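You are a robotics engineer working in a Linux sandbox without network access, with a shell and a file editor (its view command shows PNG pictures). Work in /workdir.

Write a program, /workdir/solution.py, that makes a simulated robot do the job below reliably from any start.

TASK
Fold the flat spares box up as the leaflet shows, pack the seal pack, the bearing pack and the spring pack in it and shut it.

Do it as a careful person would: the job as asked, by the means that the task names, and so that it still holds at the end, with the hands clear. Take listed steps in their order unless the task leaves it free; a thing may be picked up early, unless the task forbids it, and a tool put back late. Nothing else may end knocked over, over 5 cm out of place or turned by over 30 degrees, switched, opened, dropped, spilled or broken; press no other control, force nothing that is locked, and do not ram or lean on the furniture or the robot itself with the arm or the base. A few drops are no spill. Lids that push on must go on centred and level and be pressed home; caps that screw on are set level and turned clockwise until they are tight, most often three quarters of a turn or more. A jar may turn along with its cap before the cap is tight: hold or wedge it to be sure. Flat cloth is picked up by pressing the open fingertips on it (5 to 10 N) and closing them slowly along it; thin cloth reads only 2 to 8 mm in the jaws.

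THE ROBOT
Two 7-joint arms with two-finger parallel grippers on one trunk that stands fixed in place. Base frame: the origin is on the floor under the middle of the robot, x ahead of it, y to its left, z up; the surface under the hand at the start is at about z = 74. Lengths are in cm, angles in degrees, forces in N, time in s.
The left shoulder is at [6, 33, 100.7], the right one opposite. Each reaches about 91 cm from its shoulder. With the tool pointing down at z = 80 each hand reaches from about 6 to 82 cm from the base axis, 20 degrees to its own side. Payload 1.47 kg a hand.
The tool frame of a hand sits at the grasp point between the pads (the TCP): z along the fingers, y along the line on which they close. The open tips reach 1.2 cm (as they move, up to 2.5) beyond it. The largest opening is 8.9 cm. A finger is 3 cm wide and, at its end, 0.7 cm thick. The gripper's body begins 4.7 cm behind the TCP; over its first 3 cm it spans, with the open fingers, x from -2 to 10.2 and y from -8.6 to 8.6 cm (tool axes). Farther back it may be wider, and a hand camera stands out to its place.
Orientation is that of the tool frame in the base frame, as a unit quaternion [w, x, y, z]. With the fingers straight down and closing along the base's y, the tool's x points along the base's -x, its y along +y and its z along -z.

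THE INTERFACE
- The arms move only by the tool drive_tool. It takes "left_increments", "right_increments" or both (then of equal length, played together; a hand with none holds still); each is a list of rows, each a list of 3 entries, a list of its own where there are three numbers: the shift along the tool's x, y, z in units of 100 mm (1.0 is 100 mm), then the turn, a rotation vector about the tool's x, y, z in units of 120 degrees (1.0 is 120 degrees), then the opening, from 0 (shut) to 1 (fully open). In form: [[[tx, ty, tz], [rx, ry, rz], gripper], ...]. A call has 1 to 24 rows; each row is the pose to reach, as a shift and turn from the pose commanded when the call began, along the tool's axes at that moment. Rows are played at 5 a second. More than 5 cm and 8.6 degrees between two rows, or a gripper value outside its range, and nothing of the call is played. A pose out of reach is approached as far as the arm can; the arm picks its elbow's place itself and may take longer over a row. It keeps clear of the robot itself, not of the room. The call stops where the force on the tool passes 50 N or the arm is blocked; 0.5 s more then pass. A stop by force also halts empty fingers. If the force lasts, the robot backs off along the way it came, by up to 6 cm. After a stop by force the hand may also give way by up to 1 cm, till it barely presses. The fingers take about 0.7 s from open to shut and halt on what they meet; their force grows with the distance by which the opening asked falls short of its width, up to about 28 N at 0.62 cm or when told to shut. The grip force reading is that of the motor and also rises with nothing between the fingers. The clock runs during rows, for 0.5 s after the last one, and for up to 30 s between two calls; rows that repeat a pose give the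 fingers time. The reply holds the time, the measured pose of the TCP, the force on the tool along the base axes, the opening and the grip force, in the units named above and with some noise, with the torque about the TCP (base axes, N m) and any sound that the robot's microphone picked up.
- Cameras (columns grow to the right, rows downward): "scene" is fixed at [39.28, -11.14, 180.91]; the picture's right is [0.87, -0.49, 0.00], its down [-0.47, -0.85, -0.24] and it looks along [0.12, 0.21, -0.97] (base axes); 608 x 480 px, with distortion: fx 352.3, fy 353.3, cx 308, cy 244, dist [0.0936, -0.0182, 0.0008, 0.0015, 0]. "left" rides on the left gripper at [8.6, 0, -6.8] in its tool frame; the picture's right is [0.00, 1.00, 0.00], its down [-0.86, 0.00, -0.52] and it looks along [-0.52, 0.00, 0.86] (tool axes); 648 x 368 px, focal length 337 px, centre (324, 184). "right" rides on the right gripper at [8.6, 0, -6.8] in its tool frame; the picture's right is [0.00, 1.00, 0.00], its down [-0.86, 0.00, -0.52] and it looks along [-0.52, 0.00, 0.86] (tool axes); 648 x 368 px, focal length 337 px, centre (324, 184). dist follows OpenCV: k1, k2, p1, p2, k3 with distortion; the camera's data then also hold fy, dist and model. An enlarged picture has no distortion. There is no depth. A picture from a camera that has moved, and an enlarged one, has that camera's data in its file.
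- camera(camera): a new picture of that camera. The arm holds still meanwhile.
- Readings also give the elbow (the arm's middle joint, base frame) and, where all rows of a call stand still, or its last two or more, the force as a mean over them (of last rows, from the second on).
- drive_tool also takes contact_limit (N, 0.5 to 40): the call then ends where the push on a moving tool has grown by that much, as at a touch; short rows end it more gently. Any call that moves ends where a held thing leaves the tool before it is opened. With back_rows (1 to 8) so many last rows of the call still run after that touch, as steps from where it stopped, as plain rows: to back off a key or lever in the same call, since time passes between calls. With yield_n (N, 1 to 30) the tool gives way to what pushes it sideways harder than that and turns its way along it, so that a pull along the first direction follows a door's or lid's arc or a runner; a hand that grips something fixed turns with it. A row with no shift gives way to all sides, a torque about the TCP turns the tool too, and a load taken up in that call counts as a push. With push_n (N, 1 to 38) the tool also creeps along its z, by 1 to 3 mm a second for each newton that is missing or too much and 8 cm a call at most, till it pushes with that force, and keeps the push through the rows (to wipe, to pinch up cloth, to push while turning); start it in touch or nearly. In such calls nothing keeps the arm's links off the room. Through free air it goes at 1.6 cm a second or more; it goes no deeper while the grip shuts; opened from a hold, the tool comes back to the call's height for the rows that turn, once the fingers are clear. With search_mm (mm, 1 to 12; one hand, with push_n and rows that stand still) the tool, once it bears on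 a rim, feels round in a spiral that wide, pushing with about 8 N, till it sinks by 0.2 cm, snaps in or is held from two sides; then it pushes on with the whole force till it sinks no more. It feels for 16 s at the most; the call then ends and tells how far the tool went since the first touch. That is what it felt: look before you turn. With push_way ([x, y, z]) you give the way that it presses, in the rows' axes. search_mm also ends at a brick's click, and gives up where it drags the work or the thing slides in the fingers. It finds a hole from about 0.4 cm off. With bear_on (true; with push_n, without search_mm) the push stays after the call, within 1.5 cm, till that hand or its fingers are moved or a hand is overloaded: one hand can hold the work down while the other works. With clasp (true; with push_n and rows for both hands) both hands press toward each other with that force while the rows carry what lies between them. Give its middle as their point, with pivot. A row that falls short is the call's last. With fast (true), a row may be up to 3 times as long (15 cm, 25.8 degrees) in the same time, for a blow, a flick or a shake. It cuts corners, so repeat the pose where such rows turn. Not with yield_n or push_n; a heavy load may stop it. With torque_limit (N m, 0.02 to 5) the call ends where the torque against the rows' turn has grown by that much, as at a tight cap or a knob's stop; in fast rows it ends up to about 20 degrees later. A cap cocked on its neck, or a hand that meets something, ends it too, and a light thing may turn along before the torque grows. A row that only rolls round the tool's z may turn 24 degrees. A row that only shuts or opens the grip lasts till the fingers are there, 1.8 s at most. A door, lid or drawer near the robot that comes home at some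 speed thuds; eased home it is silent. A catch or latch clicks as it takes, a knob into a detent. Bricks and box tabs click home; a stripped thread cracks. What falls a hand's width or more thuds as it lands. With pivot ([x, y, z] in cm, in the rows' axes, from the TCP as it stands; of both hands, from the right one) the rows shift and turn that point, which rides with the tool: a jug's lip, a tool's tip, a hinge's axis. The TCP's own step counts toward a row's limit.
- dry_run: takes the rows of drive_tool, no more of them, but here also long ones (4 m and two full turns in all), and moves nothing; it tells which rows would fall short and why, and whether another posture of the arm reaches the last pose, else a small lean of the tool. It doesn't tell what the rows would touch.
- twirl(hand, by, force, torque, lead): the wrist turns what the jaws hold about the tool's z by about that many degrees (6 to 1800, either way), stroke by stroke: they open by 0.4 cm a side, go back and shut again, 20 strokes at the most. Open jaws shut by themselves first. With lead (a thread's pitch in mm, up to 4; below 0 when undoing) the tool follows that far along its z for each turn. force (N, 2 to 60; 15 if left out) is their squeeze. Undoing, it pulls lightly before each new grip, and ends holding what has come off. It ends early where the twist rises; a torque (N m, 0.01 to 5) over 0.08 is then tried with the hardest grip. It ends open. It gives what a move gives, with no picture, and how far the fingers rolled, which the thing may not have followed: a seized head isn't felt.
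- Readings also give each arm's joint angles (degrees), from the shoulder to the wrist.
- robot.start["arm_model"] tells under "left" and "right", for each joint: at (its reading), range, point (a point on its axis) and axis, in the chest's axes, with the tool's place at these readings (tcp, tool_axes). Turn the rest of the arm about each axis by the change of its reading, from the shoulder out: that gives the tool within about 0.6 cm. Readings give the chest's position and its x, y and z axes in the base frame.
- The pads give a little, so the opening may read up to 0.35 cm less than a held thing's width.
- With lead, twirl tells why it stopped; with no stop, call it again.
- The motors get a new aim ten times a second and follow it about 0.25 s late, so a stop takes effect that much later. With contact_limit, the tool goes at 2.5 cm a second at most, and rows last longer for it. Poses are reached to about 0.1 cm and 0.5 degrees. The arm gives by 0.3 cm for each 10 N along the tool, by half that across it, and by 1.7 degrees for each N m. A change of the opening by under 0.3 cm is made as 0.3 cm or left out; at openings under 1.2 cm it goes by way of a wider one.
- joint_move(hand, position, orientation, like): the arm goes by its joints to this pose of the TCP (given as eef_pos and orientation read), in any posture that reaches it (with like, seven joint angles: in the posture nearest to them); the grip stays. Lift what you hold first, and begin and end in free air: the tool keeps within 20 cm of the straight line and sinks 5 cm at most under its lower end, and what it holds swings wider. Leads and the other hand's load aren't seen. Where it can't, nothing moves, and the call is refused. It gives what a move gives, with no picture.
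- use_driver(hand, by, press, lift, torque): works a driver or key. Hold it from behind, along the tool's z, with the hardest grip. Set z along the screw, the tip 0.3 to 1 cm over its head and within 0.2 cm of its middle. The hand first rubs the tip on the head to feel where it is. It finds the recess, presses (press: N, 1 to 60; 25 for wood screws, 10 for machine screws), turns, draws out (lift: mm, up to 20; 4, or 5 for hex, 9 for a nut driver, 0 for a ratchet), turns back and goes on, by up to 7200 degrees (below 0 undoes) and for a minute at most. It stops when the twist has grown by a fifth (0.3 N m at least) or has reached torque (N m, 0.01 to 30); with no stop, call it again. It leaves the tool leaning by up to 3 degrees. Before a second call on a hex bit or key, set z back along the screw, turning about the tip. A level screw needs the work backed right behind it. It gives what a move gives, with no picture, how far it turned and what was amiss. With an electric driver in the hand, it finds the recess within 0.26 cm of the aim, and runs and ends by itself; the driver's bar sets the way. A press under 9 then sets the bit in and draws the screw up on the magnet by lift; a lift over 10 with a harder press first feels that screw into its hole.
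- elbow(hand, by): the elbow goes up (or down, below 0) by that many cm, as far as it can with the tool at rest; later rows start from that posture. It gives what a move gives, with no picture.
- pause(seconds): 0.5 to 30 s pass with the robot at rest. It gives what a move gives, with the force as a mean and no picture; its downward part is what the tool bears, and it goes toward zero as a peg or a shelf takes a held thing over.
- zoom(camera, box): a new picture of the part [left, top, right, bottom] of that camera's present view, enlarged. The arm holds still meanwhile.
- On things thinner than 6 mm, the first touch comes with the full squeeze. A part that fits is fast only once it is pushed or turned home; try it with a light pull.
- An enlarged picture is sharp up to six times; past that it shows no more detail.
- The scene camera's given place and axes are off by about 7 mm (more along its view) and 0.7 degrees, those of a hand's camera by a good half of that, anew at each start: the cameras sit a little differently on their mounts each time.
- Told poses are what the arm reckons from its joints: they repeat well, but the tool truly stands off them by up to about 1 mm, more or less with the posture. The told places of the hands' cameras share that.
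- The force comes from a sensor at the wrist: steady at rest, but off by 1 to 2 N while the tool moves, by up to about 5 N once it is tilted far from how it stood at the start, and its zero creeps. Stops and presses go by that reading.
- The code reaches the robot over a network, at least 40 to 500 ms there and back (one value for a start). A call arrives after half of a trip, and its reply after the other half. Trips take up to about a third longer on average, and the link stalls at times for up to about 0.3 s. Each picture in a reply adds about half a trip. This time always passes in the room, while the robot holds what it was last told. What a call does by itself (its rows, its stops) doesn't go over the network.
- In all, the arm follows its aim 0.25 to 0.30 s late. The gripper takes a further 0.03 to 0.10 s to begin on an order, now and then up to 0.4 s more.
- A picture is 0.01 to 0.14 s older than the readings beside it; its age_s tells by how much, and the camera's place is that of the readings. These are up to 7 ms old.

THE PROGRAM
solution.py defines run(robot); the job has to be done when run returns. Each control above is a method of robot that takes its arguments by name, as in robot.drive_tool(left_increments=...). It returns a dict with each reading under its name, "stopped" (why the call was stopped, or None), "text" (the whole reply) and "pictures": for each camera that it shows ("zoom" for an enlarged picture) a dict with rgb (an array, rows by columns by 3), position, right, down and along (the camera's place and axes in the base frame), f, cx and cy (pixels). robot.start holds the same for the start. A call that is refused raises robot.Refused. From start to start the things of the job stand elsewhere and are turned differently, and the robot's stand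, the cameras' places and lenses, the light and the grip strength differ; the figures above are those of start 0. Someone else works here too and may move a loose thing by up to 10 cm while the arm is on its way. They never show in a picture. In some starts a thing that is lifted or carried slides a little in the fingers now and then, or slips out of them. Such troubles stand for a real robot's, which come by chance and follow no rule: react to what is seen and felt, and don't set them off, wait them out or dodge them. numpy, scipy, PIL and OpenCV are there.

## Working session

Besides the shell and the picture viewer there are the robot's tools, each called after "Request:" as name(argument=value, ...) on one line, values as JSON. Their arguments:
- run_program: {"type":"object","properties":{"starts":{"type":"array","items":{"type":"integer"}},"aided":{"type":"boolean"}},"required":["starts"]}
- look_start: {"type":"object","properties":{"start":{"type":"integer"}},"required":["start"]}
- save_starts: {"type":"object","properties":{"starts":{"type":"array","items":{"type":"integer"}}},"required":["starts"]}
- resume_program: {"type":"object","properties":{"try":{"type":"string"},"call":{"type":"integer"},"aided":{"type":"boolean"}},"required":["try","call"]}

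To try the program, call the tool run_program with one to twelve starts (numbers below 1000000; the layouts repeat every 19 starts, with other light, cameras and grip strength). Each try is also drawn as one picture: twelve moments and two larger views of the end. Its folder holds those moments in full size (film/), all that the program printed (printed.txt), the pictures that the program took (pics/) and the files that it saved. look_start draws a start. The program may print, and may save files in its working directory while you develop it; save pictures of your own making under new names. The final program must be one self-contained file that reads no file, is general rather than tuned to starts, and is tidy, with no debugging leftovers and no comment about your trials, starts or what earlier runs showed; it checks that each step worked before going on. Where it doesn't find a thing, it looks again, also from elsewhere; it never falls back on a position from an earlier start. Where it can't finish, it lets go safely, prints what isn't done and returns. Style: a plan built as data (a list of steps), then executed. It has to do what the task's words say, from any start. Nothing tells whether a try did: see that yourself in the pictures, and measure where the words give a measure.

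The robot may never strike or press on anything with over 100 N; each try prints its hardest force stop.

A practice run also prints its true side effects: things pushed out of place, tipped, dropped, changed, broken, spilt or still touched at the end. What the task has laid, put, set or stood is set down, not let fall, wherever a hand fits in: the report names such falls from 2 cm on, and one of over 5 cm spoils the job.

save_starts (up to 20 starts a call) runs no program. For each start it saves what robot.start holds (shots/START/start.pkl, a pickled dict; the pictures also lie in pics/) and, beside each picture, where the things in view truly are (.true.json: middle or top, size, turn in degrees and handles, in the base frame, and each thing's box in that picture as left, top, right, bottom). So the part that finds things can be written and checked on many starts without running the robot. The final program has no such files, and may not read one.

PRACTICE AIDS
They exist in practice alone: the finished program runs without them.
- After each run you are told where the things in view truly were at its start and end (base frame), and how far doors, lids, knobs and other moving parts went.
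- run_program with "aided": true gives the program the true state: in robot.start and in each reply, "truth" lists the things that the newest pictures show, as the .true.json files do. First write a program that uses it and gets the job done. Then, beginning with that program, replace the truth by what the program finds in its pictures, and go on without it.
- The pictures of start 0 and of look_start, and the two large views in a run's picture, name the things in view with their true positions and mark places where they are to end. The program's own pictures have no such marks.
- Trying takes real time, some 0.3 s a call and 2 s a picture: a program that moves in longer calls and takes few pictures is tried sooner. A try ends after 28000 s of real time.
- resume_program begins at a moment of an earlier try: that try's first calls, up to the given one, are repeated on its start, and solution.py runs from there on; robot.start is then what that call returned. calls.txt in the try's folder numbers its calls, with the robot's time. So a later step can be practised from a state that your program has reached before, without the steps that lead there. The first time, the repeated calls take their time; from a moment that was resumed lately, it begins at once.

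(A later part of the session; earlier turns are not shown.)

```bash
cd /workdir/src && wc -l *.py && cat e_fold.py
```

```text
   301 a_base.py
    93 b_model.py
   270 c_eyes.py
   500 d_job.py
   463 e_fold.py
    68 f_plan.py
    27 off.py
    20 res.py
     4 sub.py
     9 t1.py
    28 t2.py
    34 t_survey.py
    14 vz.py
    19 x_a.py
    41 x_b.py
     1 x_ren.py
    28 x_trace.py
   104 z_dev.py
  2024 total

    # ------------------------------------------------------------ the tray

    def overbend(self, name, rest, first, most):
        """How far to bend a crease so that it springs back to `rest`: farther than last time if that fell short."""
        short = rest - self.angles[name]
        again = name in self.bent and 0 < short < 30
        self.bent[name] = min(self.bent[name] + 1.8 * short, most) if again else first
        return self.bent[name]

    def at_side(self, hand, out, up):
        """The pose with the inner corner of the shut fingertips that far outside a side's crease and that high."""
        return self.box.tip([SIDE[hand] * (10.15 + out), 0, up], SIDE[hand] * EX, at=(-1.5, 0, 0))

    def round_side(self, hand, a, radius, off=0.15):
        return self.at_side(hand, radius * cosd(a) + off * sind(a), radius * sind(a) - off * cosd(a))

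    def lift_side(self, hand):
        """Press on the edge of a flat side and rub it upward, so that a finger fits under it.

        One finger starts the edge off the table; then the hand is canted and swivelled, so that the other
        finger takes over from well below the edge.
        """
        rig, s, name, flank = self.rig, SIDE[hand], f'{hand} side', (-1.5, 0, 0)
        self.hold(OTHER[hand], -3 * s, 0)
        inward = -s * self.box.R[:, 0]

        def tip(out, up, cant=0.0, swivel=3.0):
            R = turn(EZ, -s * swivel) @ turn(EX, -cant)
            return self.box.tip([s * (10.15 + out), 0, up], s * R[:, 0], -R[:, 2], 3, at=flank)

        def rub(up):
            out = s * X - 14.9 + math.sqrt(4.75 ** 2 - (up + 0.2) ** 2)
            return tip(out, z + up, np.interp(up, [0.3, 0.95], [0, 15]), np.interp(up, [0.9, 1.2], [3, -3]))

        rig.move(hand, tip(5.9, 9))
        floor = self.land(hand, tip(5.9, 0)) - 0.08
        rig.move(hand, tip(5.5, floor), tip(4.1, floor), step=0.5, settle=2)
        rig.sync(hand)
        X, _, z = self.box.local(rig.tip(hand, flank))
        rig.press(hand, [rub(up) for up in (0, 0, *np.arange(0, 1.3, 0.15), 1.5, 1.8, 2.1, 2.4, 2.7)], 11, way=inward)
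        if rig.force(hand) @ inward < -2:
            rig.move(hand, tip(2.6, 3.4, 15, -3), tip(1.6, 3.8, 15, -3), step=0.6, settle=2, contact_limit=12)
        rig.move(hand, rig.cmd[hand].moved(EZ * 0.5 - inward * 2), tip(6, 5), step=1)
        rig.sync(hand)
        self.watch(hand)
        self.look(**{name: 35})
        return self.angles[name] > 26

    def bend_side(self, hand):
        """Bend a side well past upright, so that it springs back to there."""
        name = f'{hand} side'
        self.hold(OTHER[hand], -3 * SIDE[hand], 0)
        over = self.overbend(name, 88, 153, 162)
        self.rig.move(hand, self.at_side(hand, 5.8, 9), self.at_side(hand, 5.6, 0.6))
        self.rig.move(hand, self.at_side(hand, 1.2, 0.8), self.at_side(hand, 0.3, 2.9),
                      *[self.round_side(hand, a, 3.6) for a in (100, 120, 138, over)], step=0.8)
        self.rig.wait(15)
        self.rig.move(hand, self.round_side(hand, 125, 3.6), self.round_side(hand, 100, 3.6),
                      self.at_side(hand, 1.5, 3.4), self.at_side(hand, 1.5, 7), step=1.2)
        self.watch(hand)
        self.look(**{name: 88, f'{hand} front ear': -15, f'{hand} back ear': -15})
        return self.angles[name] > 84

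    def fold_ear(self, hand, end):
        """Sweep an ear round into the tray with a shut hand, never dragging its side inward."""
        s, t, name = SIDE[hand], {'front': -1, 'back': 1}[end], f'{hand} {end} ear'
        self.hold(OTHER[hand], -3 * s, 0)
        first, dwell, rest, least = {'front': (153, 0.5, 82, 72), 'back': (162, 12, 96, 89)}[end]
        over = self.overbend(name, rest, first, 172)

        def tip(inward, along, tilt=0.0, up=1.2):
            return self.box.tip([s * (10.15 - inward), t * (6.06 + along), up], s * EX, lean(tilt, -s * EX))

        def bend(a, radius=3.8):
            return tip(radius * sind(a) + 1.3 - 0.14 * cosd(a), radius * cosd(a) + 0.9 + 0.14 * sind(a))

        self.rig.move(hand, tip(-6.5, 4.3, 10, 7), tip(-6.5, 4.3, 10, 5.5))
        self.rig.move(hand, tip(-6.5, 4.3, 10), tip(5.2, 4.3, 10), *[bend(a) for a in np.linspace(90, over, 7)],
                      step=1.2, settle=2, contact_limit=12)
        self.rig.wait(dwell)
        self.rig.move(hand, *[bend(a) for a in np.linspace(over, 90, 4)], tip(5.1, 2.8), tip(5.1, 2.8, up=6.5))
        self.watch(hand)
        self.look(**{name: rest})
        return self.angles[name] > least

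    def square_side(self, hand):
        """Push a side upright again; the front wall needs its ends to bear on."""
        name = f'{hand} side'
        self.hold(OTHER[hand], -3 * SIDE[hand], 0)
        self.rig.move(hand, self.at_side(hand, 3, 7), self.at_side(hand, 3, 2.5))
        self.rig.move(hand, self.at_side(hand, 0.1, 2.5), step=1, settle=8)
        self.rig.move(hand, self.at_side(hand, 2, 2.5), self.at_side(hand, 2, 7))
        self.watch(hand)
        self.look(**{name: 87})
        return self.angles[name] > 83

    def raise_front(self):
        """Lift the front wall by the edge of the inner wall, rubbed upward with one pad, and push it upright.

        One corner of the pad starts the edge off the table; then the pad is canted and swivelled, so that its
        other corner takes over from well below the edge.
        """
        rig, hand, gap = self.rig, 'right', 4
        self.hold('left', 2.5, 3.8, bearing=30, tilt=18)
        inward, corner = self.box.R[:, 1], (-1.5, -gap / 2, 0)

        def tip(out, up, cant=0.0, swivel=0.0):
            R = turn(EZ, swivel) @ turn(EX, 5) @ turn(EY, -cant)
            return self.box.tip([1.2, -6.43 - out, up], -R[:, 0], -R[:, 2], gap, at=corner)

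        def edge(up):
            return np.interp(up, range(9), [9.95, 9.91, 9.75, 9.45, 9.03, 8.45, 7.72, 6.8, 5.6])

        def rub(*heights):
            _, Y, now = self.box.local(rig.tip(hand, corner))
            poses = [tip(edge(z) - edge(now) - Y - 6.43, z, np.interp(z, [1.2, 2], [0, 17]),
                         np.interp(z, [2, 2.4], [4, -3])) for z in heights]
            rig.press(hand, poses, 7, way=inward, settle=2)
            return rig.force(hand) @ inward < -1.5

        rig.move(hand, tip(6, 12), tip(10.7, 7, 0, 4), slack=2)
        floor = self.land(hand, tip(10.7, 0, 0, 4))
        rig.move(hand, tip(10.5, floor, 0, 4), tip(9.5, floor, 0, 4), step=0.4, settle=2)
        strokes = (0.1, 0.2, 0.4, 0.6, *np.linspace(0.8, 2.4, 9)), np.linspace(2.7, 5, 8), np.linspace(5.3, 8, 9)
        for heights in strokes:
            if not rub(*heights):
                raise Trouble('the pad lost the edge')
        rig.move(hand, tip(4.2, 8, 17), tip(2.8, 7.4, 9), tip(1.5, 6.6), tip(0.1, 6.3), tip(-0.5, 6.3), step=0.6,
                 settle=6)
        rig.move(hand, tip(2, 7), tip(7, 7.5), tip(8.5, 11), step=1.5, slack=2)
        rig.sync(hand)
        self.watch(hand)
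        self.loose['inner wall'] = 6.0
        self.look(front_wall=47, wall_top=2)
        return self.angles['front wall'] > 25

    def roll_front(self):
        """Roll the inner wall over the ears and pinch it against the front wall."""
        hand, X = 'right', -2.5
        self.hold('left', 2.5, 3.8, bearing=30, tilt=18)

        def tip(Y, z, gap=0.0, tilt=0.0):
            return self.box.tip([X, Y, z], -EX, lean(tilt, EY), gap, at=(0, gap / 2 + 0.28, 0))

        def roll(a, radius):
            top, crease = min(a, 90), np.interp(a, [46, 62, 105, 130], [-6.3, -6.6, -6.6, -6.35])
            return (crease + 0.64 * sind(top) + radius * sind(a) - 0.44 * cosd(a),
                    4.93 + 0.64 * cosd(top) + radius * cosd(a) + 0.14 * sind(a))

        def straddle(a):
            Y, z = roll(a, 3.4)
            return tip(Y, z, Y - 0.28 - np.interp(a, [110, 130], [-8.3, -6.65]), np.interp(a, [94, 110], [-6, 0]))

        def jaws(gap, z, pull=0.0):
            return self.box.tip([X, -6.62 + gap / 2 - pull, z + 0.08 * pull], -EX, gap=gap)

        def swung(a):
            """The fingertip on the inner wall as it is bent now, with the front wall at this angle."""
            _, Y, z = turn(EX, 90 - a) @ (np.r_[0, roll(bent, 3.2)] + EY * 6.43)
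            return tip(Y - 6.43, z)

        bent = min(self.angles['wall top'] + self.angles['inner wall'], 85)
        wall = min(self.angles['front wall'], 80)
        clear = swung(wall).moved(self.box.R @ [0, -2.6, bent / 50 - 0.4])
        self.rig.move(hand, tip(-12, 14), clear.moved(EZ * 4), clear, slack=2)
        self.rig.move(hand, *[swung(a) for a in np.linspace(wall, 88, 6)],
                      *[tip(*roll(a, 3.7)) for a in (15, 30, 40, 46, 54, 62, 70, 79, 88) if a > bent], step=1, settle=2)
        self.rig.move(hand, *[tip(*roll(88 + gap, 3.7 - gap * 0.05), gap, -gap * 1.2)
                              for gap in np.arange(1.3, 5.4, 0.4)], settle=2)
        self.rig.move(hand, *[straddle(a) for a in (94, 100, 107, 114, 121, 128, 130)], step=1, settle=1)
        if self.rig.gap(hand) < 4:
            self.rig.move(hand, *[jaws(3.6, z) for z in (2.2, 1.7, 1.2, 0.8, 0.5)], settle=2)
        if self.rig.gap(hand) > 4:
            self.rig.move(hand, self.rig.cmd[hand].opened(6.5), settle=2)
            self.rig.move(hand, self.raised(hand, 12))
            self.watch(hand)
            self.look(front_wall=50, wall_top=55, inner_wall=15)
            return False
        self.rig.move(hand, *[jaws(gap, 0.6) for gap in (3.2, 2.8, 2.4, 2.0, 1.6)], jaws(1.4, 0.6).opened(0), settle=2)
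        for pull in (0.5, 1.0, 1.5):
            if self.rig.gap(hand) > 1.1:
                self.rig.move(hand, jaws(1.4, 0.6, pull).opened(0), settle=3)
        self.rig.move(hand, jaws(0.9, 0.6).opened(0), settle=2)
        self.rig.move(hand, jaws(0.9, 0.6).opened(3), settle=2)
        self.rig.move(hand, jaws(0.9, 7).opened(3))
        self.angles.update({f'{h} {part}': 89.5 for h in HANDS for part in ('side', 'front ear')})
        self.loose = {}
        self.watch(hand)
        self.look(front_wall=89.5, wall_top=79, inner_wall=100)
        return self.angles['front wall'] > 80 and self.angles['wall top'] + self.angles['inner wall'] > 150

    def lock_tabs(self):
        """Press on the top of the front wall till both its tabs have clicked into their slots."""
        self.release()
        for hand in ('right', 'left'):
            if not self.locked:
                self.press_tabs(hand)
        self.angles.update({'front wall': 89.5, 'wall top': 81, 'inner wall': 98})
        self.loose = {}
        self.look()
        return self.locked

    def press_tabs(self, hand):
        s = SIDE[hand]
        top = self.box.tip([4 * s, -6.1, 5.6], s * EX)
        self.rig.move(hand, top.moved(EZ * 3), top, settle=2)
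        self.rig.tare(hand)
        for force in (10, 20):
            if not self.locked:
                self.rig.press(hand, [self.rig.cmd[hand]] * 6, force)
        self.rig.move(hand, self.raised(hand, 9))
        self.rig.sync(hand)
        self.watch(hand)

    # ------------------------------------------------------------ the lid

    def side_grip(self, frame, gap=0.0, lift=0.0):
        """The right hand's pose astride its side wall."""
        return Pose(frame.point([-10.15, -2.5, 4.26 + lift]), frame.R @ aim(-EZ, -EY), gap)

    def take_tray(self):
        """Take the tray by a side wall and slide it to where the lid is worked; the hand stays on."""
        near = self.sides[0]
        goal = Frame(float(np.clip(53.5, near + 8, near + 24)), -6, self.eyes.table, 90)
        self.rig.move('right', self.side_grip(self.box, 3, 10), self.side_grip(self.box, 3, 4), settle=1)
        self.rig.move('right', self.side_grip(self.box, 3), contact_limit=6)
        self.rig.move('right', self.side_grip(self.box), settle=3)
        if self.rig.gap('right') < 0.08:
            raise Trouble('the fingers missed the side wall')
        self.rig.move('right', self.side_grip(self.box, 0, 0.2), self.side_grip(goal, 0, 0.2), self.side_grip(goal),
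                      step=1.5, settle=2, carrying=True)
        self.box = self.station = goal
        self.watch('left')
        self.look()
        if np.linalg.norm(self.box.origin - goal.origin) > 1.5 or abs(wrap(self.box.yaw - 90)) > 5:
            raise Trouble('the tray slipped in the fingers')

    def leave_tray(self):
        pose = self.rig.cmd['right'].opened(2)
        self.rig.move('right', pose, settle=2)
        self.rig.move('right', pose.moved(EZ * 8))
        self.watch('right')

    def raise_back(self):
        """Get a finger under the end of the lid, where it overhangs the table, and push the back wall up."""
        self.take_tray()

        def tip(wall, lid, along, tilt, off=0.0):
            crease, u, inward = lid_axes(wall, lid)
            z, face = lean(tilt, -EY), np.array([0, -cosd(tilt), sind(tilt)])
            point = crease + u * along - inward * 0.14 + (z * 2.5 - face * (1.1 + off) if along > 15 else -face * 0.55)
            return self.box.tip(point + EX * 4, EX, z)

        under = tip(0, 0, 15.7, 25, 1.5)
        self.rig.move('left', under.moved(EZ * 12), under)
        lifts = (0, 0), (2, 1.5), (4, 3), (7, 5), (11, 8), (16, 12), (22, 16), (28, 21), (34, 26), (40, 30)
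        self.rig.move('left', *[tip(wall, lid, 15.7, 25) for wall, lid in lifts], step=1.5)
        self.rig.move('left', tip(50, 35, 12, 35), tip(62, 33, 8.5, 45), tip(72, 25, 5, 50), tip(82, 15, 1.5, 50),
                      tip(91, 10, -0.7, 50), tip(94, 10, -0.7, 50), step=1.2)
        self.rig.wait(15)
        self.rig.move('left', tip(80, 15, 1.5, 50), tip(66, 20, 6, 50), tip(54, 16, 12, 40), tip(50, 14, 17, 25, 2),
                      step=2)
        self.angles.update({'back wall': 44, 'lid': 18})
        self.rig.move('left', self.raised('left', 22))
        self.watch('left')
        self.leave_tray()
        self.look(back_wall=44, lid=18)
        return self.angles['back wall'] > 30

    def lid_now(self):
        return lid_axes(self.angles['back wall'], self.angles['lid'])

    def beside_lid(self, hand):
        return self.box.tip([SIDE[hand] * 20, 12, 24], SIDE[hand] * EX)

    def wing_grip(self, hand, a, gap=0.0, back=0.0):
        """The pose astride a wing that stands at this angle."""
        crease, u, inward = self.lid_now()
        wing = SIDE[hand] * EX * cosd(a) + inward * sind(a)
        point = crease + SIDE[hand] * EX * 9.7 + u * 7.8 + wing * 2.3
        return self.box.tip(point, wing, -u * cosd(15) - wing * sind(15)).opened(gap).backed(back)

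    def take_wings(self, *hands):
        """Shut these hands on the faces of their wings."""
        self.bring_back()
        now = {h: self.angles[f'{h} wing'] for h in hands}
        self.rig.go({h: [self.beside_lid(h), self.wing_grip(h, a, 5, 7), self.wing_grip(h, a, 5)]
                     for h, a in now.items()})
        self.rig.go({h: [self.wing_grip(h, a)] for h, a in now.items()}, settle=3)
        if min(map(self.rig.gap, hands)) < 0.08:
            raise Trouble('the fingers missed a wing')

    def leave_wings(self, *hands):
        self.rig.go({h: [self.rig.cmd[h].opened(2)] for h in hands}, settle=2)
        self.rig.go({h: [self.rig.cmd[h].backed(10)] for h in hands})
        self.watch(*HANDS)

    def roll_wings(self):
        """Take both wings by their faces and roll them up."""
        self.take_wings(*HANDS)
        self.rig.go({h: [self.wing_grip(h, a) for a in np.linspace(self.angles[f'{h} wing'], 88, 12)[1:]]
                     for h in HANDS}, settle=8)
        self.rig.go({h: [self.wing_grip(h, a) for a in (80, 72, 64, 56, 48)] for h in HANDS})
        self.leave_wings(*HANDS)
        self.look(left_wing=46, right_wing=46)
        return all(self.angles[f'{h} wing'] > 33 for h in HANDS)

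    def pinch_wing(self, hand):
        """Squeeze a wing nearly flat against the lid, so that it springs back to a right angle.

        The other hand holds the lid by the other wing meanwhile. The flank of a finger has to meet the wing's
        cut edge first: on its sloping face it would slide and turn the whole box.
        """
        name, out = f'{hand} wing', SIDE[hand] * EX
        self.take_wings(OTHER[hand])
        crease, u, inward = self.lid_now()

        def pinch(a, clear=0.0):
            z, x = -u * cosd(35) - out * sind(35), out * cosd(35) - u * sind(35)
            radius = np.interp(a, [45, 85], [3.35, 3])
            depth = radius * sind(a) - 0.14 * cosd(a)
            gap = depth + 0.14 + clear
            point = crease + u * 8 + out * (9.7 + radius * cosd(a) + 0.14 * sind(a)) + inward * (depth - gap / 2)
            return self.box.tip(point + x * 1.5, x, z, gap)

        over = self.overbend(name, 95, 159, 168)
        now = min(self.angles[name], 60)
        start = pinch(now, 1).moved(self.box.R @ out * 1.7)
        self.rig.move(hand, self.beside_lid(hand), start.backed(4), start)
        self.rig.move(hand, *[pinch(a, np.interp(a, [90, 110], [0.5, 0])) for a in (*np.linspace(now, 145, 11), over)],
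                      step=0.9, settle=3)
        self.rig.wait(10)
        self.rig.move(hand, *[pinch(a, 0.6 * (a < 100)) for a in (140, 125, 110, 95, 80, 65)], start,
                      start.backed(6), self.beside_lid(hand))
        self.leave_wings(OTHER[hand])
        self.look(**{name: 95})
        return self.angles[name] > 88

    def fold_flap(self):
        """Take the lid's flap by its faces and bend it in."""
        self.bring_back()
        crease, u, inward = self.lid_now()

        def grip(a, gap=0.0, back=0.0):
            flap = u * cosd(a) + inward * sind(a)
            return self.box.tip(crease + u * 11.81 + flap * (1.1 + back) + EX * 3, EX, -flap).opened(gap)

        now = self.angles['flap']
        self.stand_aside('right')
        self.rig.move('left', grip(now, 5, 7), grip(now, 5))
        self.rig.move('left', grip(now), settle=3)
        self.rig.move('left', *[grip(a) for a in np.linspace(now, 98, 13)[1:]], settle=2)
        self.rig.wait(10)
        self.rig.move('left', grip(85), grip(70), grip(58))
        self.rig.move('left', grip(58, 2), settle=2)
        self.rig.move('left', grip(58, 2, 6), self.box.tip([14, 2, 26], EX))
        self.watch(*HANDS)
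        self.look(flap=55)
        return self.angles['flap'] > 42

    # ------------------------------------------------------------ packing and shutting

    def in_slot(self, name):
        frame, pack = self.packs[name], PACKS[name]
        off = np.abs(self.box.local(frame.origin)[:2] - pack.slot)
        return off[0] < 0.9 and off[1] < 1.2 and abs((frame.yaw - self.box.yaw + 45) % pack.period - 45) < 12

    def put_in(self, name):
        """Set a pack down in its place in the tray; a square one with the fingers before and behind it."""
        self.bring_back()
        hand, hold = self.pick(name)
        s, start, pack = SIDE[hand], self.packs[name], PACKS[name]
        yaw = self.box.yaw + max(range(0, 360, pack.period),
                                 key=lambda a: turn(EZ, a) @ hold[:, 0] @ [2 * s, -1, 0])
        slot, near = Frame(*self.box.point([*pack.slot, CARD]), yaw), Frame(*self.box.point([s * 17, -1, 0]), yaw)
        if np.abs(self.box.local(start.origin)[:2]).max() < 17:
            route = [(start, 6.5), (slot, 6.2)]
        else:
            height = self.height_over(name, start.origin, near.origin)
            route = [(start, height), (near, height), (near, 6.5), (slot, 6.2)]
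        self.carry(name, hand, hold, route)
        seen = self.find_pack(name, [self.eyes.view(hand)])
        self.rig.move(hand, self.raised(hand, 20))
        self.watch(*HANDS)
        self.look()
        return seen and self.in_slot(name)

    def on_show(self):
        """The packs whose colours showed at their places in the tray when the box was last looked at."""
        def shows(pack, view):
            X, Y = pack.slot
            spots = [[(X + x, Y + y, CARD + PACK_HEIGHT) for x in (-1, 0, 1)] for y in (-1, 0, 1)]
            return view.at(view.tint(pack.colour), view.project(self.box.point(spots))).mean() > 0.5

        return [name for name, pack in PACKS.items() if any(shows(pack, view) for view in self.views)]

    def count_packs(self):
        """See that all the packs lie in the tray, and pack again one that does not."""
        missing = [name for name in PACKS if name not in self.on_show()]
        if missing:
            self.find_packs(missing[:1])
            self.put_in(missing[0])
        return len(self.on_show()) == len(PACKS)

    def lid_push(self, wall, lid, along, tilt, off=0.0):
        """The left hand's pose with its shut tip on the outside of the lid."""
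        crease, u, inward = lid_axes(wall, lid)
        z, face = lean(tilt, -EY), np.array([0, -cosd(tilt), sind(tilt)])
        bulge = max(p @ inward for s in (1, -1) for p in (s * face * 0.55, s * face * 1.25 - z * 0.9))
        return self.box.tip(crease + u * along - inward * (0.14 + off + bulge) + EX * 0.5, EX, z)

    def flap_push(self, lid, flap, off=0.0):
        """The right hand's pose with the edge of its shut tip on the outside of the flap."""
        crease, u, inward = lid_axes(90, lid)
        along, face = u * cosd(flap) + inward * sind(flap), u * sind(flap) - inward * cosd(flap)
        tilt = np.interp(flap + lid - 90, [10, 50], [0, 12])
        return self.box.tip(crease + u * 11.81 + along * 2.1 + face * (0.14 + off), -EY, lean(tilt, EY),
                            at=(-1.5, 0, 0))

    def shut_lid(self):
        """Swing the lid over, tuck its flap in behind the front wall and press it level."""
        self.bring_back()
        rig, box = self.rig, self.box
        wall, lid = self.angles['back wall'], self.angles['lid']
        self.loose = {}

        def swing(t, off=0.0):
            return self.lid_push(wall + (90 - wall) * t, lid + (46 - lid) * t, 8, 45, off)

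        def rim(up):
            return box.tip([-1, -6.5, 5.07 + up], -EY, lean(18, EY))

        def behind(off, up=0.0):
            return box.tip([0, 7.41 + off, 3.2 + up], EX, lean(20, -EY))

        rig.move('left', box.tip([20, 18, 24], EX))
        rig.move('right', box.tip([-6, -8, 16], -EY), rim(4), rim(0.3), settle=2)
        rig.tare('right')
        rig.press('right', [rig.cmd['right']] * 6, 8, way=-EZ, bear_on=True)
        rig.move('left', swing(0, 3).moved(EZ * 8), swing(0, 2))
        rig.move('left', *[swing(t) for t in np.linspace(0, 1, 11)], step=1.5, settle=2, contact_limit=14)
        rig.sync('right')
        rig.move('right', rig.cmd['right'].moved(EZ), box.tip([-1, -9.5, 10], -EY, lean(6, EY)),
                 box.tip([-1, -9.5, 15], -EY))
        rig.sync('right')
        flap = self.angles['flap']
        rig.move('right', self.flap_push(46, flap, 2), self.flap_push(46, flap), self.flap_push(50, flap + 2),
                 self.flap_push(53, flap + 3), step=1, settle=2)
        rig.move('left', swing(1, 2), behind(2, 6), behind(1), behind(0), step=2, settle=2)
        tuck = (58, 68), (62, 82), (65, 97), (68, 109), (71, 114), (74, 114), (78, 111)
        rig.move('right', *[self.flap_push(*angles) for angles in tuck], step=0.6, settle=2)
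        rig.move('left', behind(1), step=0.5)
        rig.move('left', behind(1, 7), self.lid_push(90, 77, 7.5, 30, 2.5), step=1.5, settle=1)
        rig.move('left', self.lid_push(90, 78, 7.5, 30), step=0.6, settle=2, contact_limit=10)
        rig.move('right', self.flap_push(78, 111, 1).moved(EZ * 0.5), self.flap_push(78, 111, 1.8).moved(EZ * 8),
                 step=1)
        rig.move('left', self.lid_push(90, 92, 7.5, 30), step=0.3, settle=2, contact_limit=14)
        rig.wait(15)
        rig.move('left', self.lid_push(90, 84, 7.5, 30), step=0.3)
        self.watch(*HANDS)
        self.look(back_wall=88, lid=92)
        return self.angles['back wall'] + self.angles['lid'] > 174 and not self.on_show()
```

```bash
cd /workdir/src && cat a_base.py b_model.py
```

```text
"""Fold the flat spares box up, pack the three packs in it and shut it.

Lengths are in cm, angles in degrees, forces in N. The box frame has its origin under the middle of the
base panel, X along the front wall, Y toward the lid and z up. The box is worked with its lid toward the
robot, so the left hand is on its +X side.
"""
import contextlib
import itertools
import math
import re
from collections import namedtuple

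import cv2
import numpy as np
from scipy import ndimage
from scipy.spatial.transform import Rotation

HANDS = ('left', 'right')
SIDE = {'left': 1, 'right': -1}
OTHER = {'left': 'right', 'right': 'left'}
MAX_GAP = 8.9
EX, EY, EZ = np.eye(3)


class Trouble(Exception):
    """A move or a look did not go as planned."""


# ---------------------------------------------------------------- geometry

def sind(a):
    return math.sin(math.radians(a))


def cosd(a):
    return math.cos(math.radians(a))


def wrap(a):
    return (a + 180) % 360 - 180


def unit(v):
    v = np.asarray(v, float)
    return v / np.linalg.norm(v)


def heading(a):
    return np.array([cosd(a), sind(a), 0.0])


def bearing_of(v):
    return math.degrees(math.atan2(v[1], v[0]))


def turn(axis, a):
    return Rotation.from_rotvec(unit(axis) * math.radians(a)).as_matrix()


def lean(a, toward):
    """The direction that is a degrees off straight down, toward a level direction."""
    return unit([toward[0], toward[1], 0]) * sind(a) - EZ * cosd(a)


def aim(z, x):
    """The tool orientation with its fingers along z and its camera toward x."""
    z = unit(z)
    x = unit(np.asarray(x, float) - z * np.dot(x, z))
    return np.column_stack([x, np.cross(z, x), z])


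def tip_reach(gap):
    """How far the fingertips stand beyond the TCP at this opening."""
    return float(np.interp(gap, [0, 1, 2, 3, 4, 5, 6, 7, 8, 8.9],
                           [2.46, 2.53, 2.56, 2.53, 2.46, 2.34, 2.16, 1.93, 1.62, 1.28]))


class Pose:
    """A place and orientation of a TCP, with the opening of the fingers."""

    def __init__(self, p, R, gap):
        self.p, self.R, self.gap = np.array(p, float), np.array(R, float), float(gap)

    def moved(self, shift):
        return Pose(self.p + shift, self.R, self.gap)

    def opened(self, gap):
        return Pose(self.p, self.R, gap)

    def backed(self, length):
        return self.moved(-self.R[:, 2] * length)

    def distance(self, other):
        angle = Rotation.from_matrix(self.R.T @ other.R).magnitude()
        return np.linalg.norm(other.p - self.p), math.degrees(angle)

    def toward(self, other, t, swing=0.0):
        """The pose part of the way to another, turning about the vertical by `swing` and else the shortest way."""
        spin = Rotation.from_matrix(self.R.T @ turn(EZ, -swing) @ other.R).as_rotvec()
        R = turn(EZ, swing * t) @ self.R @ Rotation.from_rotvec(spin * t).as_matrix()
        return Pose(self.p + (other.p - self.p) * t, R, self.gap + (other.gap - self.gap) * t)


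class Frame:
    """An upright frame whose origin lies on the table."""

    def __init__(self, x, y, z, yaw):
        self.origin, self.yaw = np.array([x, y, z], float), wrap(yaw)
        self.R = turn(EZ, yaw)

    def point(self, p):
        return self.origin + np.asarray(p, float) @ self.R.T

    def local(self, p):
        return (np.asarray(p, float) - self.origin) @ self.R

    def tip(self, p, x, z=-EZ, gap=0.0, at=(0, 0, 0)):
        """The pose that puts the fingertip (or the spot `at` off it, in tool axes) on the point p."""
        R = self.R @ aim(z, x)
        return Pose(self.point(p) - R @ (EZ * tip_reach(gap) + at), R, gap)


# ---------------------------------------------------------------- the arms

class Arm:
    """The kinematics of one arm, to choose its posture and to tell what it can reach."""

    def __init__(self, model, chest):
        self.zero = np.array(model['at'], float)
        self.limits = np.array(model['range'], float)
        self.points = np.array(model['point'], float) + chest
        self.axes = np.array([unit(a) for a in model['axis']])
        self.tcp = np.array(model['tcp'], float) + chest
        u, _, vt = np.linalg.svd(np.array(model['tool_axes'], float).T)
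        self.tool = u @ vt

    def forward(self, q):
        turns = Rotation.from_rotvec(self.axes * np.radians(q - self.zero)[:, None]).as_matrix()
        R, t, points, axes = np.eye(3), np.zeros(3), [], []
        for T, point, axis in zip(turns, self.points, self.axes):
            points.append(R @ point + t)
            axes.append(R @ axis)
            t, R = t + R @ (point - T @ point), R @ T
        return R @ self.tcp + t, R @ self.tool, np.array(points), np.array(axes)

    def inverse(self, pose, q):
        q = np.array(q, float)
        for _ in range(60):
            p, R, points, axes = self.forward(q)
            error = np.r_[(pose.p - p) / 30, Rotation.from_matrix(pose.R @ R.T).as_rotvec()]
            J = np.vstack([np.cross(axes, p - points).T / 30, axes.T])
            inverse = J.T @ np.linalg.inv(J @ J.T + 1e-4 * np.eye(6))
            relax = -np.radians(q) * [0, 0, 1, 0, 0.3, 0, 0]
            step = inverse @ error + 0.3 * (relax - inverse @ (J @ relax))
            size = np.abs(step).max()
            q = np.clip(q + np.degrees(step) * min(1, 0.3 / (size + 1e-9)),
                        self.limits[:, 0] + 2, self.limits[:, 1] - 2)
            if size < 1e-3:
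                break
        return q, np.linalg.norm(error[:3]) * 30 + np.degrees(np.linalg.norm(error[3:])) * 0.3

    def posture(self, pose):
        """Joint angles for a pose, elbow up and wrist little twisted."""
        out = pose.p - pose.R[:, 2] * 25 - self.points[0]
        swing = bearing_of(out) * self.axes[0][2]
        tries = [self.inverse(pose, [swing, 10, 0, 90, 0, 70, roll]) for roll in (-120, 0, 120)]
        return min(tries, key=lambda t: t[1] * 100 + np.abs(t[0]) @ [0, 0, 1, 0, 1, 0, 0.3])[0]

    def twist(self, pose):
        """How far the wrist is rolled in a pose with the fingers down; it cannot pass half a turn."""
        return wrap(bearing_of(pose.R[:, 0]) - bearing_of(pose.p - self.points[1]))

    def swing(self, a, b):
        """The turn about the vertical between two poses where the wrist has to go the long way round, else 0."""
        roll = self.twist(b) - self.twist(a)
        swing = roll + wrap(bearing_of(b.p - self.points[1]) - bearing_of(a.p - self.points[1]))
        return swing if abs(swing) > 150 and max(a.R[2, 2], b.R[2, 2]) < -0.8 else 0.0

    def spare_reach(self, pose):
        """How much farther from its shoulder the wrist could go in this pose."""
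        z = pose.R[:, 2]
        out = pose.p - z * 24.7 - self.points[1]
        return 63.0 - math.hypot(out @ z, np.linalg.norm(out - z * (out @ z)) - 7.6)

    def within_reach(self, pose):
        """A pose in free air, drawn in toward the shoulder if it is too far off."""
        return pose.moved(unit((self.points[1] - pose.p) * [1, 1, 0]) * 1.3 * max(0, 1 - self.spare_reach(pose)))


class Rig:
    """Both arms, driven by absolute poses."""

    def __init__(self, robot):
        self.robot = robot
        self.last = robot.start
        self.heard = ''
        chest = np.array(robot.start['chest position'])
        self.arm = {h: Arm(robot.start['arm_model'][h], chest) for h in HANDS}
        self.cmd = {h: self.measured(h) for h in HANDS}
        self.zero = {h: np.zeros(3) for h in HANDS}

    def call(self, name, **args):
        try:
            reply = getattr(self.robot, name)(**args)
        except self.robot.Refused as why:
            raise Trouble(f'{name} was refused: {why}')
        if 'left_eef_pos' in reply:
            self.last = reply
        self.heard += ' '.join(line for line in reply['text'].splitlines() if 'heard' in line)
        return reply

    def measured(self, hand):
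        w, x, y, z = self.last[hand + '_orientation']
        return Pose(self.last[hand + '_eef_pos'], Rotation.from_quat([x, y, z, w]).as_matrix(),
                    self.last[hand + '_finger_gap'])

    def gap(self, hand):
        return self.last[hand + '_finger_gap']

    def tip(self, hand, at=(0, 0, 0)):
        pose = self.measured(hand)
        return pose.p + pose.R @ (EZ * tip_reach(self.cmd[hand].gap) + at)

    def force(self, hand):
        """The force on the tool since it was last tared."""
        return np.array(self.last.get(hand + '_mean force', self.last[hand + '_ft_force'])) - self.zero[hand]

    def tare(self, hand):
        self.zero[hand] = self.zero[hand] + self.force(hand)

    def sync(self, hand):
        self.cmd[hand] = self.measured(hand).opened(self.cmd[hand].gap)

    def wait(self, seconds):
        self.call('pause', seconds=seconds)

    def rows(self, hand, poses):
        base = self.cmd[hand]
        return [[(base.R.T @ (q.p - base.p) / 10).tolist(),
                 (Rotation.from_matrix(base.R.T @ q.R).as_rotvec(degrees=True) / 120).tolist(),
                 float(np.clip(q.gap / MAX_GAP, 0, 1))] for q in poses]

    def go(self, ways, step=4.0, settle=0, carrying=False, slack=0.4, **options):
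        """Take each hand through its list of poses, together; then stand still for `settle` rows."""
        at, path = {h: self.cmd[h] for h in ways}, []
        for i in range(max(map(len, ways.values()))):
            to = {h: way[min(i, len(way) - 1)] for h, way in ways.items()}
            swings = {h: self.arm[h].swing(at[h], to[h]) for h in ways}
            spans = [(*at[h].distance(to[h]), 1.15 * abs(swings[h])) for h in ways]
            n = max(1, *(math.ceil(max(d / step, a / 8, b / 8) - 1e-6) for d, a, b in spans))
            path += [{h: at[h].toward(to[h], (k + 1) / n, swings[h]) for h in ways} for k in range(n)]
            at = to
        path += [at] * settle
        while path:
            part = path[:24 if len(path) <= 24 else min(24, len(path) - settle - 1)]
            rows = {h + '_increments': self.rows(h, [row[h] for row in part]) for h in ways}
            reply = self.call('drive_tool', **rows, **options)
            stopped, played = reply['stopped'], len(part)
            if stopped or 'out of reach' in reply['text']:
                row = re.search(r'row (\d+)', stopped or '')
                played = int(row.group(1)) if row else played
                for h in ways:
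                    self.cmd[h] = self.measured(h).opened(part[played - 1][h].gap)
                if stopped and (carrying or 'left the tool' not in stopped):
                    raise Trouble(stopped)
                if not stopped and max(self.cmd[h].distance(part[-1][h])[0] for h in ways) > slack:
                    raise Trouble('a pose is out of reach')
            else:
                self.cmd.update(part[-1])
            path = path[played:]

    def move(self, hand, *poses, **options):
        self.go({hand: list(poses)}, **options)

    def press(self, hand, poses, force, way=None, **options):
        """Go through poses while pushing along `way` (the fingers, if none is given) with this force."""
        R = self.cmd[hand].R
        if way is None:
            way = R[:, 2]
        else:
            options['push_way'] = (R.T @ way).tolist()
        self.go({hand: poses}, push_n=float(np.clip(force - self.zero[hand] @ way, 1, 38)), **options)
        self.sync(hand)

    def hop(self, hand, pose):
        """Go to a pose in free air by the joints, into the usual posture."""
        x, y, z, w = Rotation.from_matrix(pose.R).as_quat()
        reply = self.call('joint_move', hand=hand, position=pose.p.tolist(), orientation=[w, x, y, z],
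                          like=self.arm[hand].posture(pose).tolist())
        self.sync(hand)
        if reply['stopped']:
            raise Trouble(reply['stopped'])
        if abs(self.cmd[hand].gap - pose.gap) > 0.2:
            self.move(hand, pose)

    def unwind(self, hand):
        """Bring an arm whose elbow has wandered back into the usual posture; the hand has to be in free air."""
        pose = self.cmd[hand]
        if np.abs(self.arm[hand].posture(pose) - self.last[hand + '_joint angles']).max() > 30:
            with contextlib.suppress(Trouble):
                self.hop(hand, pose)


# ---------------------------------------------------------------- the box

CARD = 0.28
Panel = namedtuple('Panel', 'parent hinge outward outline')


def box_panels():
    """Each panel of the flat box: what it hangs on, a point of its crease, the way it lies from there, its outline."""
    def both(half):
        return half + [(-x, y) for x, y in half[::-1]]

    panels = {
        'base': Panel(None, (0, 0), (0, 1), both([(10.15, -6.43), (10.15, 6.4)])),
        'front wall': Panel('base', (0, -6.43), (0, -1), both([(10.25, -11.22), (10.25, -6.43)])),
        'wall top': Panel('front wall', (0, -11.22), (0, -1), both([(9.9, -11.86), (9.9, -11.22)])),
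        'inner wall': Panel('wall top', (0, -11.86), (0, -1),
                            both([(3.4, -16.38), (3.5, -16.7), (6.5, -16.7), (6.6, -16.38), (9.68, -16.38),
                                  (9.86, -11.86)])),
        'back wall': Panel('base', (0, 6.4), (0, 1), both([(10.2, 6.4), (10.2, 11.2)])),
        'lid': Panel('back wall', (0, 11.2), (0, 1), both([(9.78, 11.2), (9.78, 23.01)])),
        'flap': Panel('lid', (0, 23.01), (0, 1), both([(9.15, 23.01), (8.1, 26.9)])),
    }
    wing = [(9.7, 11.75), (10.5, 12.0), (11.38, 12.68), (12.64, 14.17), (13.6, 16.2), (13.6, 20.8), (9.7, 22.3)]
    side = [(10.15, -6.06), (14.9, -6.06), (14.9, 6.06), (10.15, 6.06)]
    for hand, s in SIDE.items():
        panels[f'{hand} side'] = Panel('base', (s * 10.15, 0), (s, 0), [(s * x, y) for x, y in side])
        panels[f'{hand} wing'] = Panel('lid', (s * 9.7, 17), (s, 0), [(s * x, y) for x, y in wing])
        for end, t, tip in (('front', -1, 12.0), ('back', 1, 11.67)):
            ear = [(10.45, 6.06), (14.71, 6.06), (14.71, tip - 1.95), (13.68, tip), (10.45, tip)]
            panels[f'{hand} {end} ear'] = Panel(f'{hand} side', (s * 12, t * 6.06), (0, t),
                                                [(s * x, t * y) for x, y in ear])
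    return panels


class Solid:
    """A thing made of hinged slabs, with sample points along their rims."""

    def __init__(self, panels, thickness):
        self.panels, self.thickness = panels, thickness
        self.hinges = [name for name, panel in panels.items() if panel.parent]
        self.corners, self.rims = {}, {}
        for name, panel in panels.items():
            outline = np.array(panel.outline, float)
            low, high = (np.c_[outline, np.full(len(outline), z)] for z in (0, thickness))
            self.corners[name] = np.vstack([low, high])
            edges = [edge for face in (low, high) for edge in zip(face, np.roll(face, -1, 0))] + list(zip(low, high))
            rim = []
            for a, b in edges:
                n = int(np.linalg.norm(b - a) / 0.6)
                rim += [np.r_[a + (b - a) * (k + 0.5) / n, unit(b - a)] for k in range(n)]
            self.rims[name] = np.array(rim)
        self.owner = np.concatenate([[name] * len(rim) for name, rim in self.rims.items()])
        self.swings = {hinge: np.array([hinge in self.chain(name) for name in self.owner]) for hinge in self.hinges}

    def chain(self, name):
        return [name] + self.chain(self.panels[name].parent) if name else []

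    def placed(self, frame, angles):
        """For each panel its turn and shift into the base frame, and a point and the axis of its crease."""
        out = {None: (frame.R, frame.origin)}
        for name, panel in self.panels.items():
            R, t = out[panel.parent][:2]
            point, axis = np.array([*panel.hinge, CARD / 2]), np.array([panel.outward[1], -panel.outward[0], 0.0])
            T = cv2.Rodrigues(axis * math.radians(angles.get(name, 0.0)))[0]
            out[name] = (R @ T, t + R @ (point - T @ point), t + R @ point, R @ axis)
        del out[None]
        return out

    def slabs(self, placed):
        return [self.corners[name] @ R.T + t for name, (R, t, _, _) in placed.items()]

    def rim(self, placed):
        points = np.vstack([self.rims[name][:, :3] @ R.T + t for name, (R, t, _, _) in placed.items()])
        tangents = np.vstack([self.rims[name][:, 3:] @ R.T for name, (R, _, _, _) in placed.items()])
        return points, tangents


BOX = Solid(box_panels(), CARD)
Pack = namedtuple('Pack', 'width length period colour slot')
PACK_HEIGHT = 1.8
PACKS = {'seal pack': Pack(4.6, 7.0, 180, 'green', (5.7, 0.3)),
         'bearing pack': Pack(4.8, 4.8, 90, 'blue', (0.3, 0.3)),
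         'spring pack': Pack(4.0, 7.5, 180, 'yellow', (-6.0, 0.3))}


def pack_solid(pack):
    x, y = pack.width / 2, pack.length / 2
    return Solid({'pack': Panel(None, (0, 0), (0, 1), [(-x, -y), (x, -y), (x, y), (-x, y)])}, PACK_HEIGHT)


PACK_SOLIDS = {name: pack_solid(pack) for name, pack in PACKS.items()}
```

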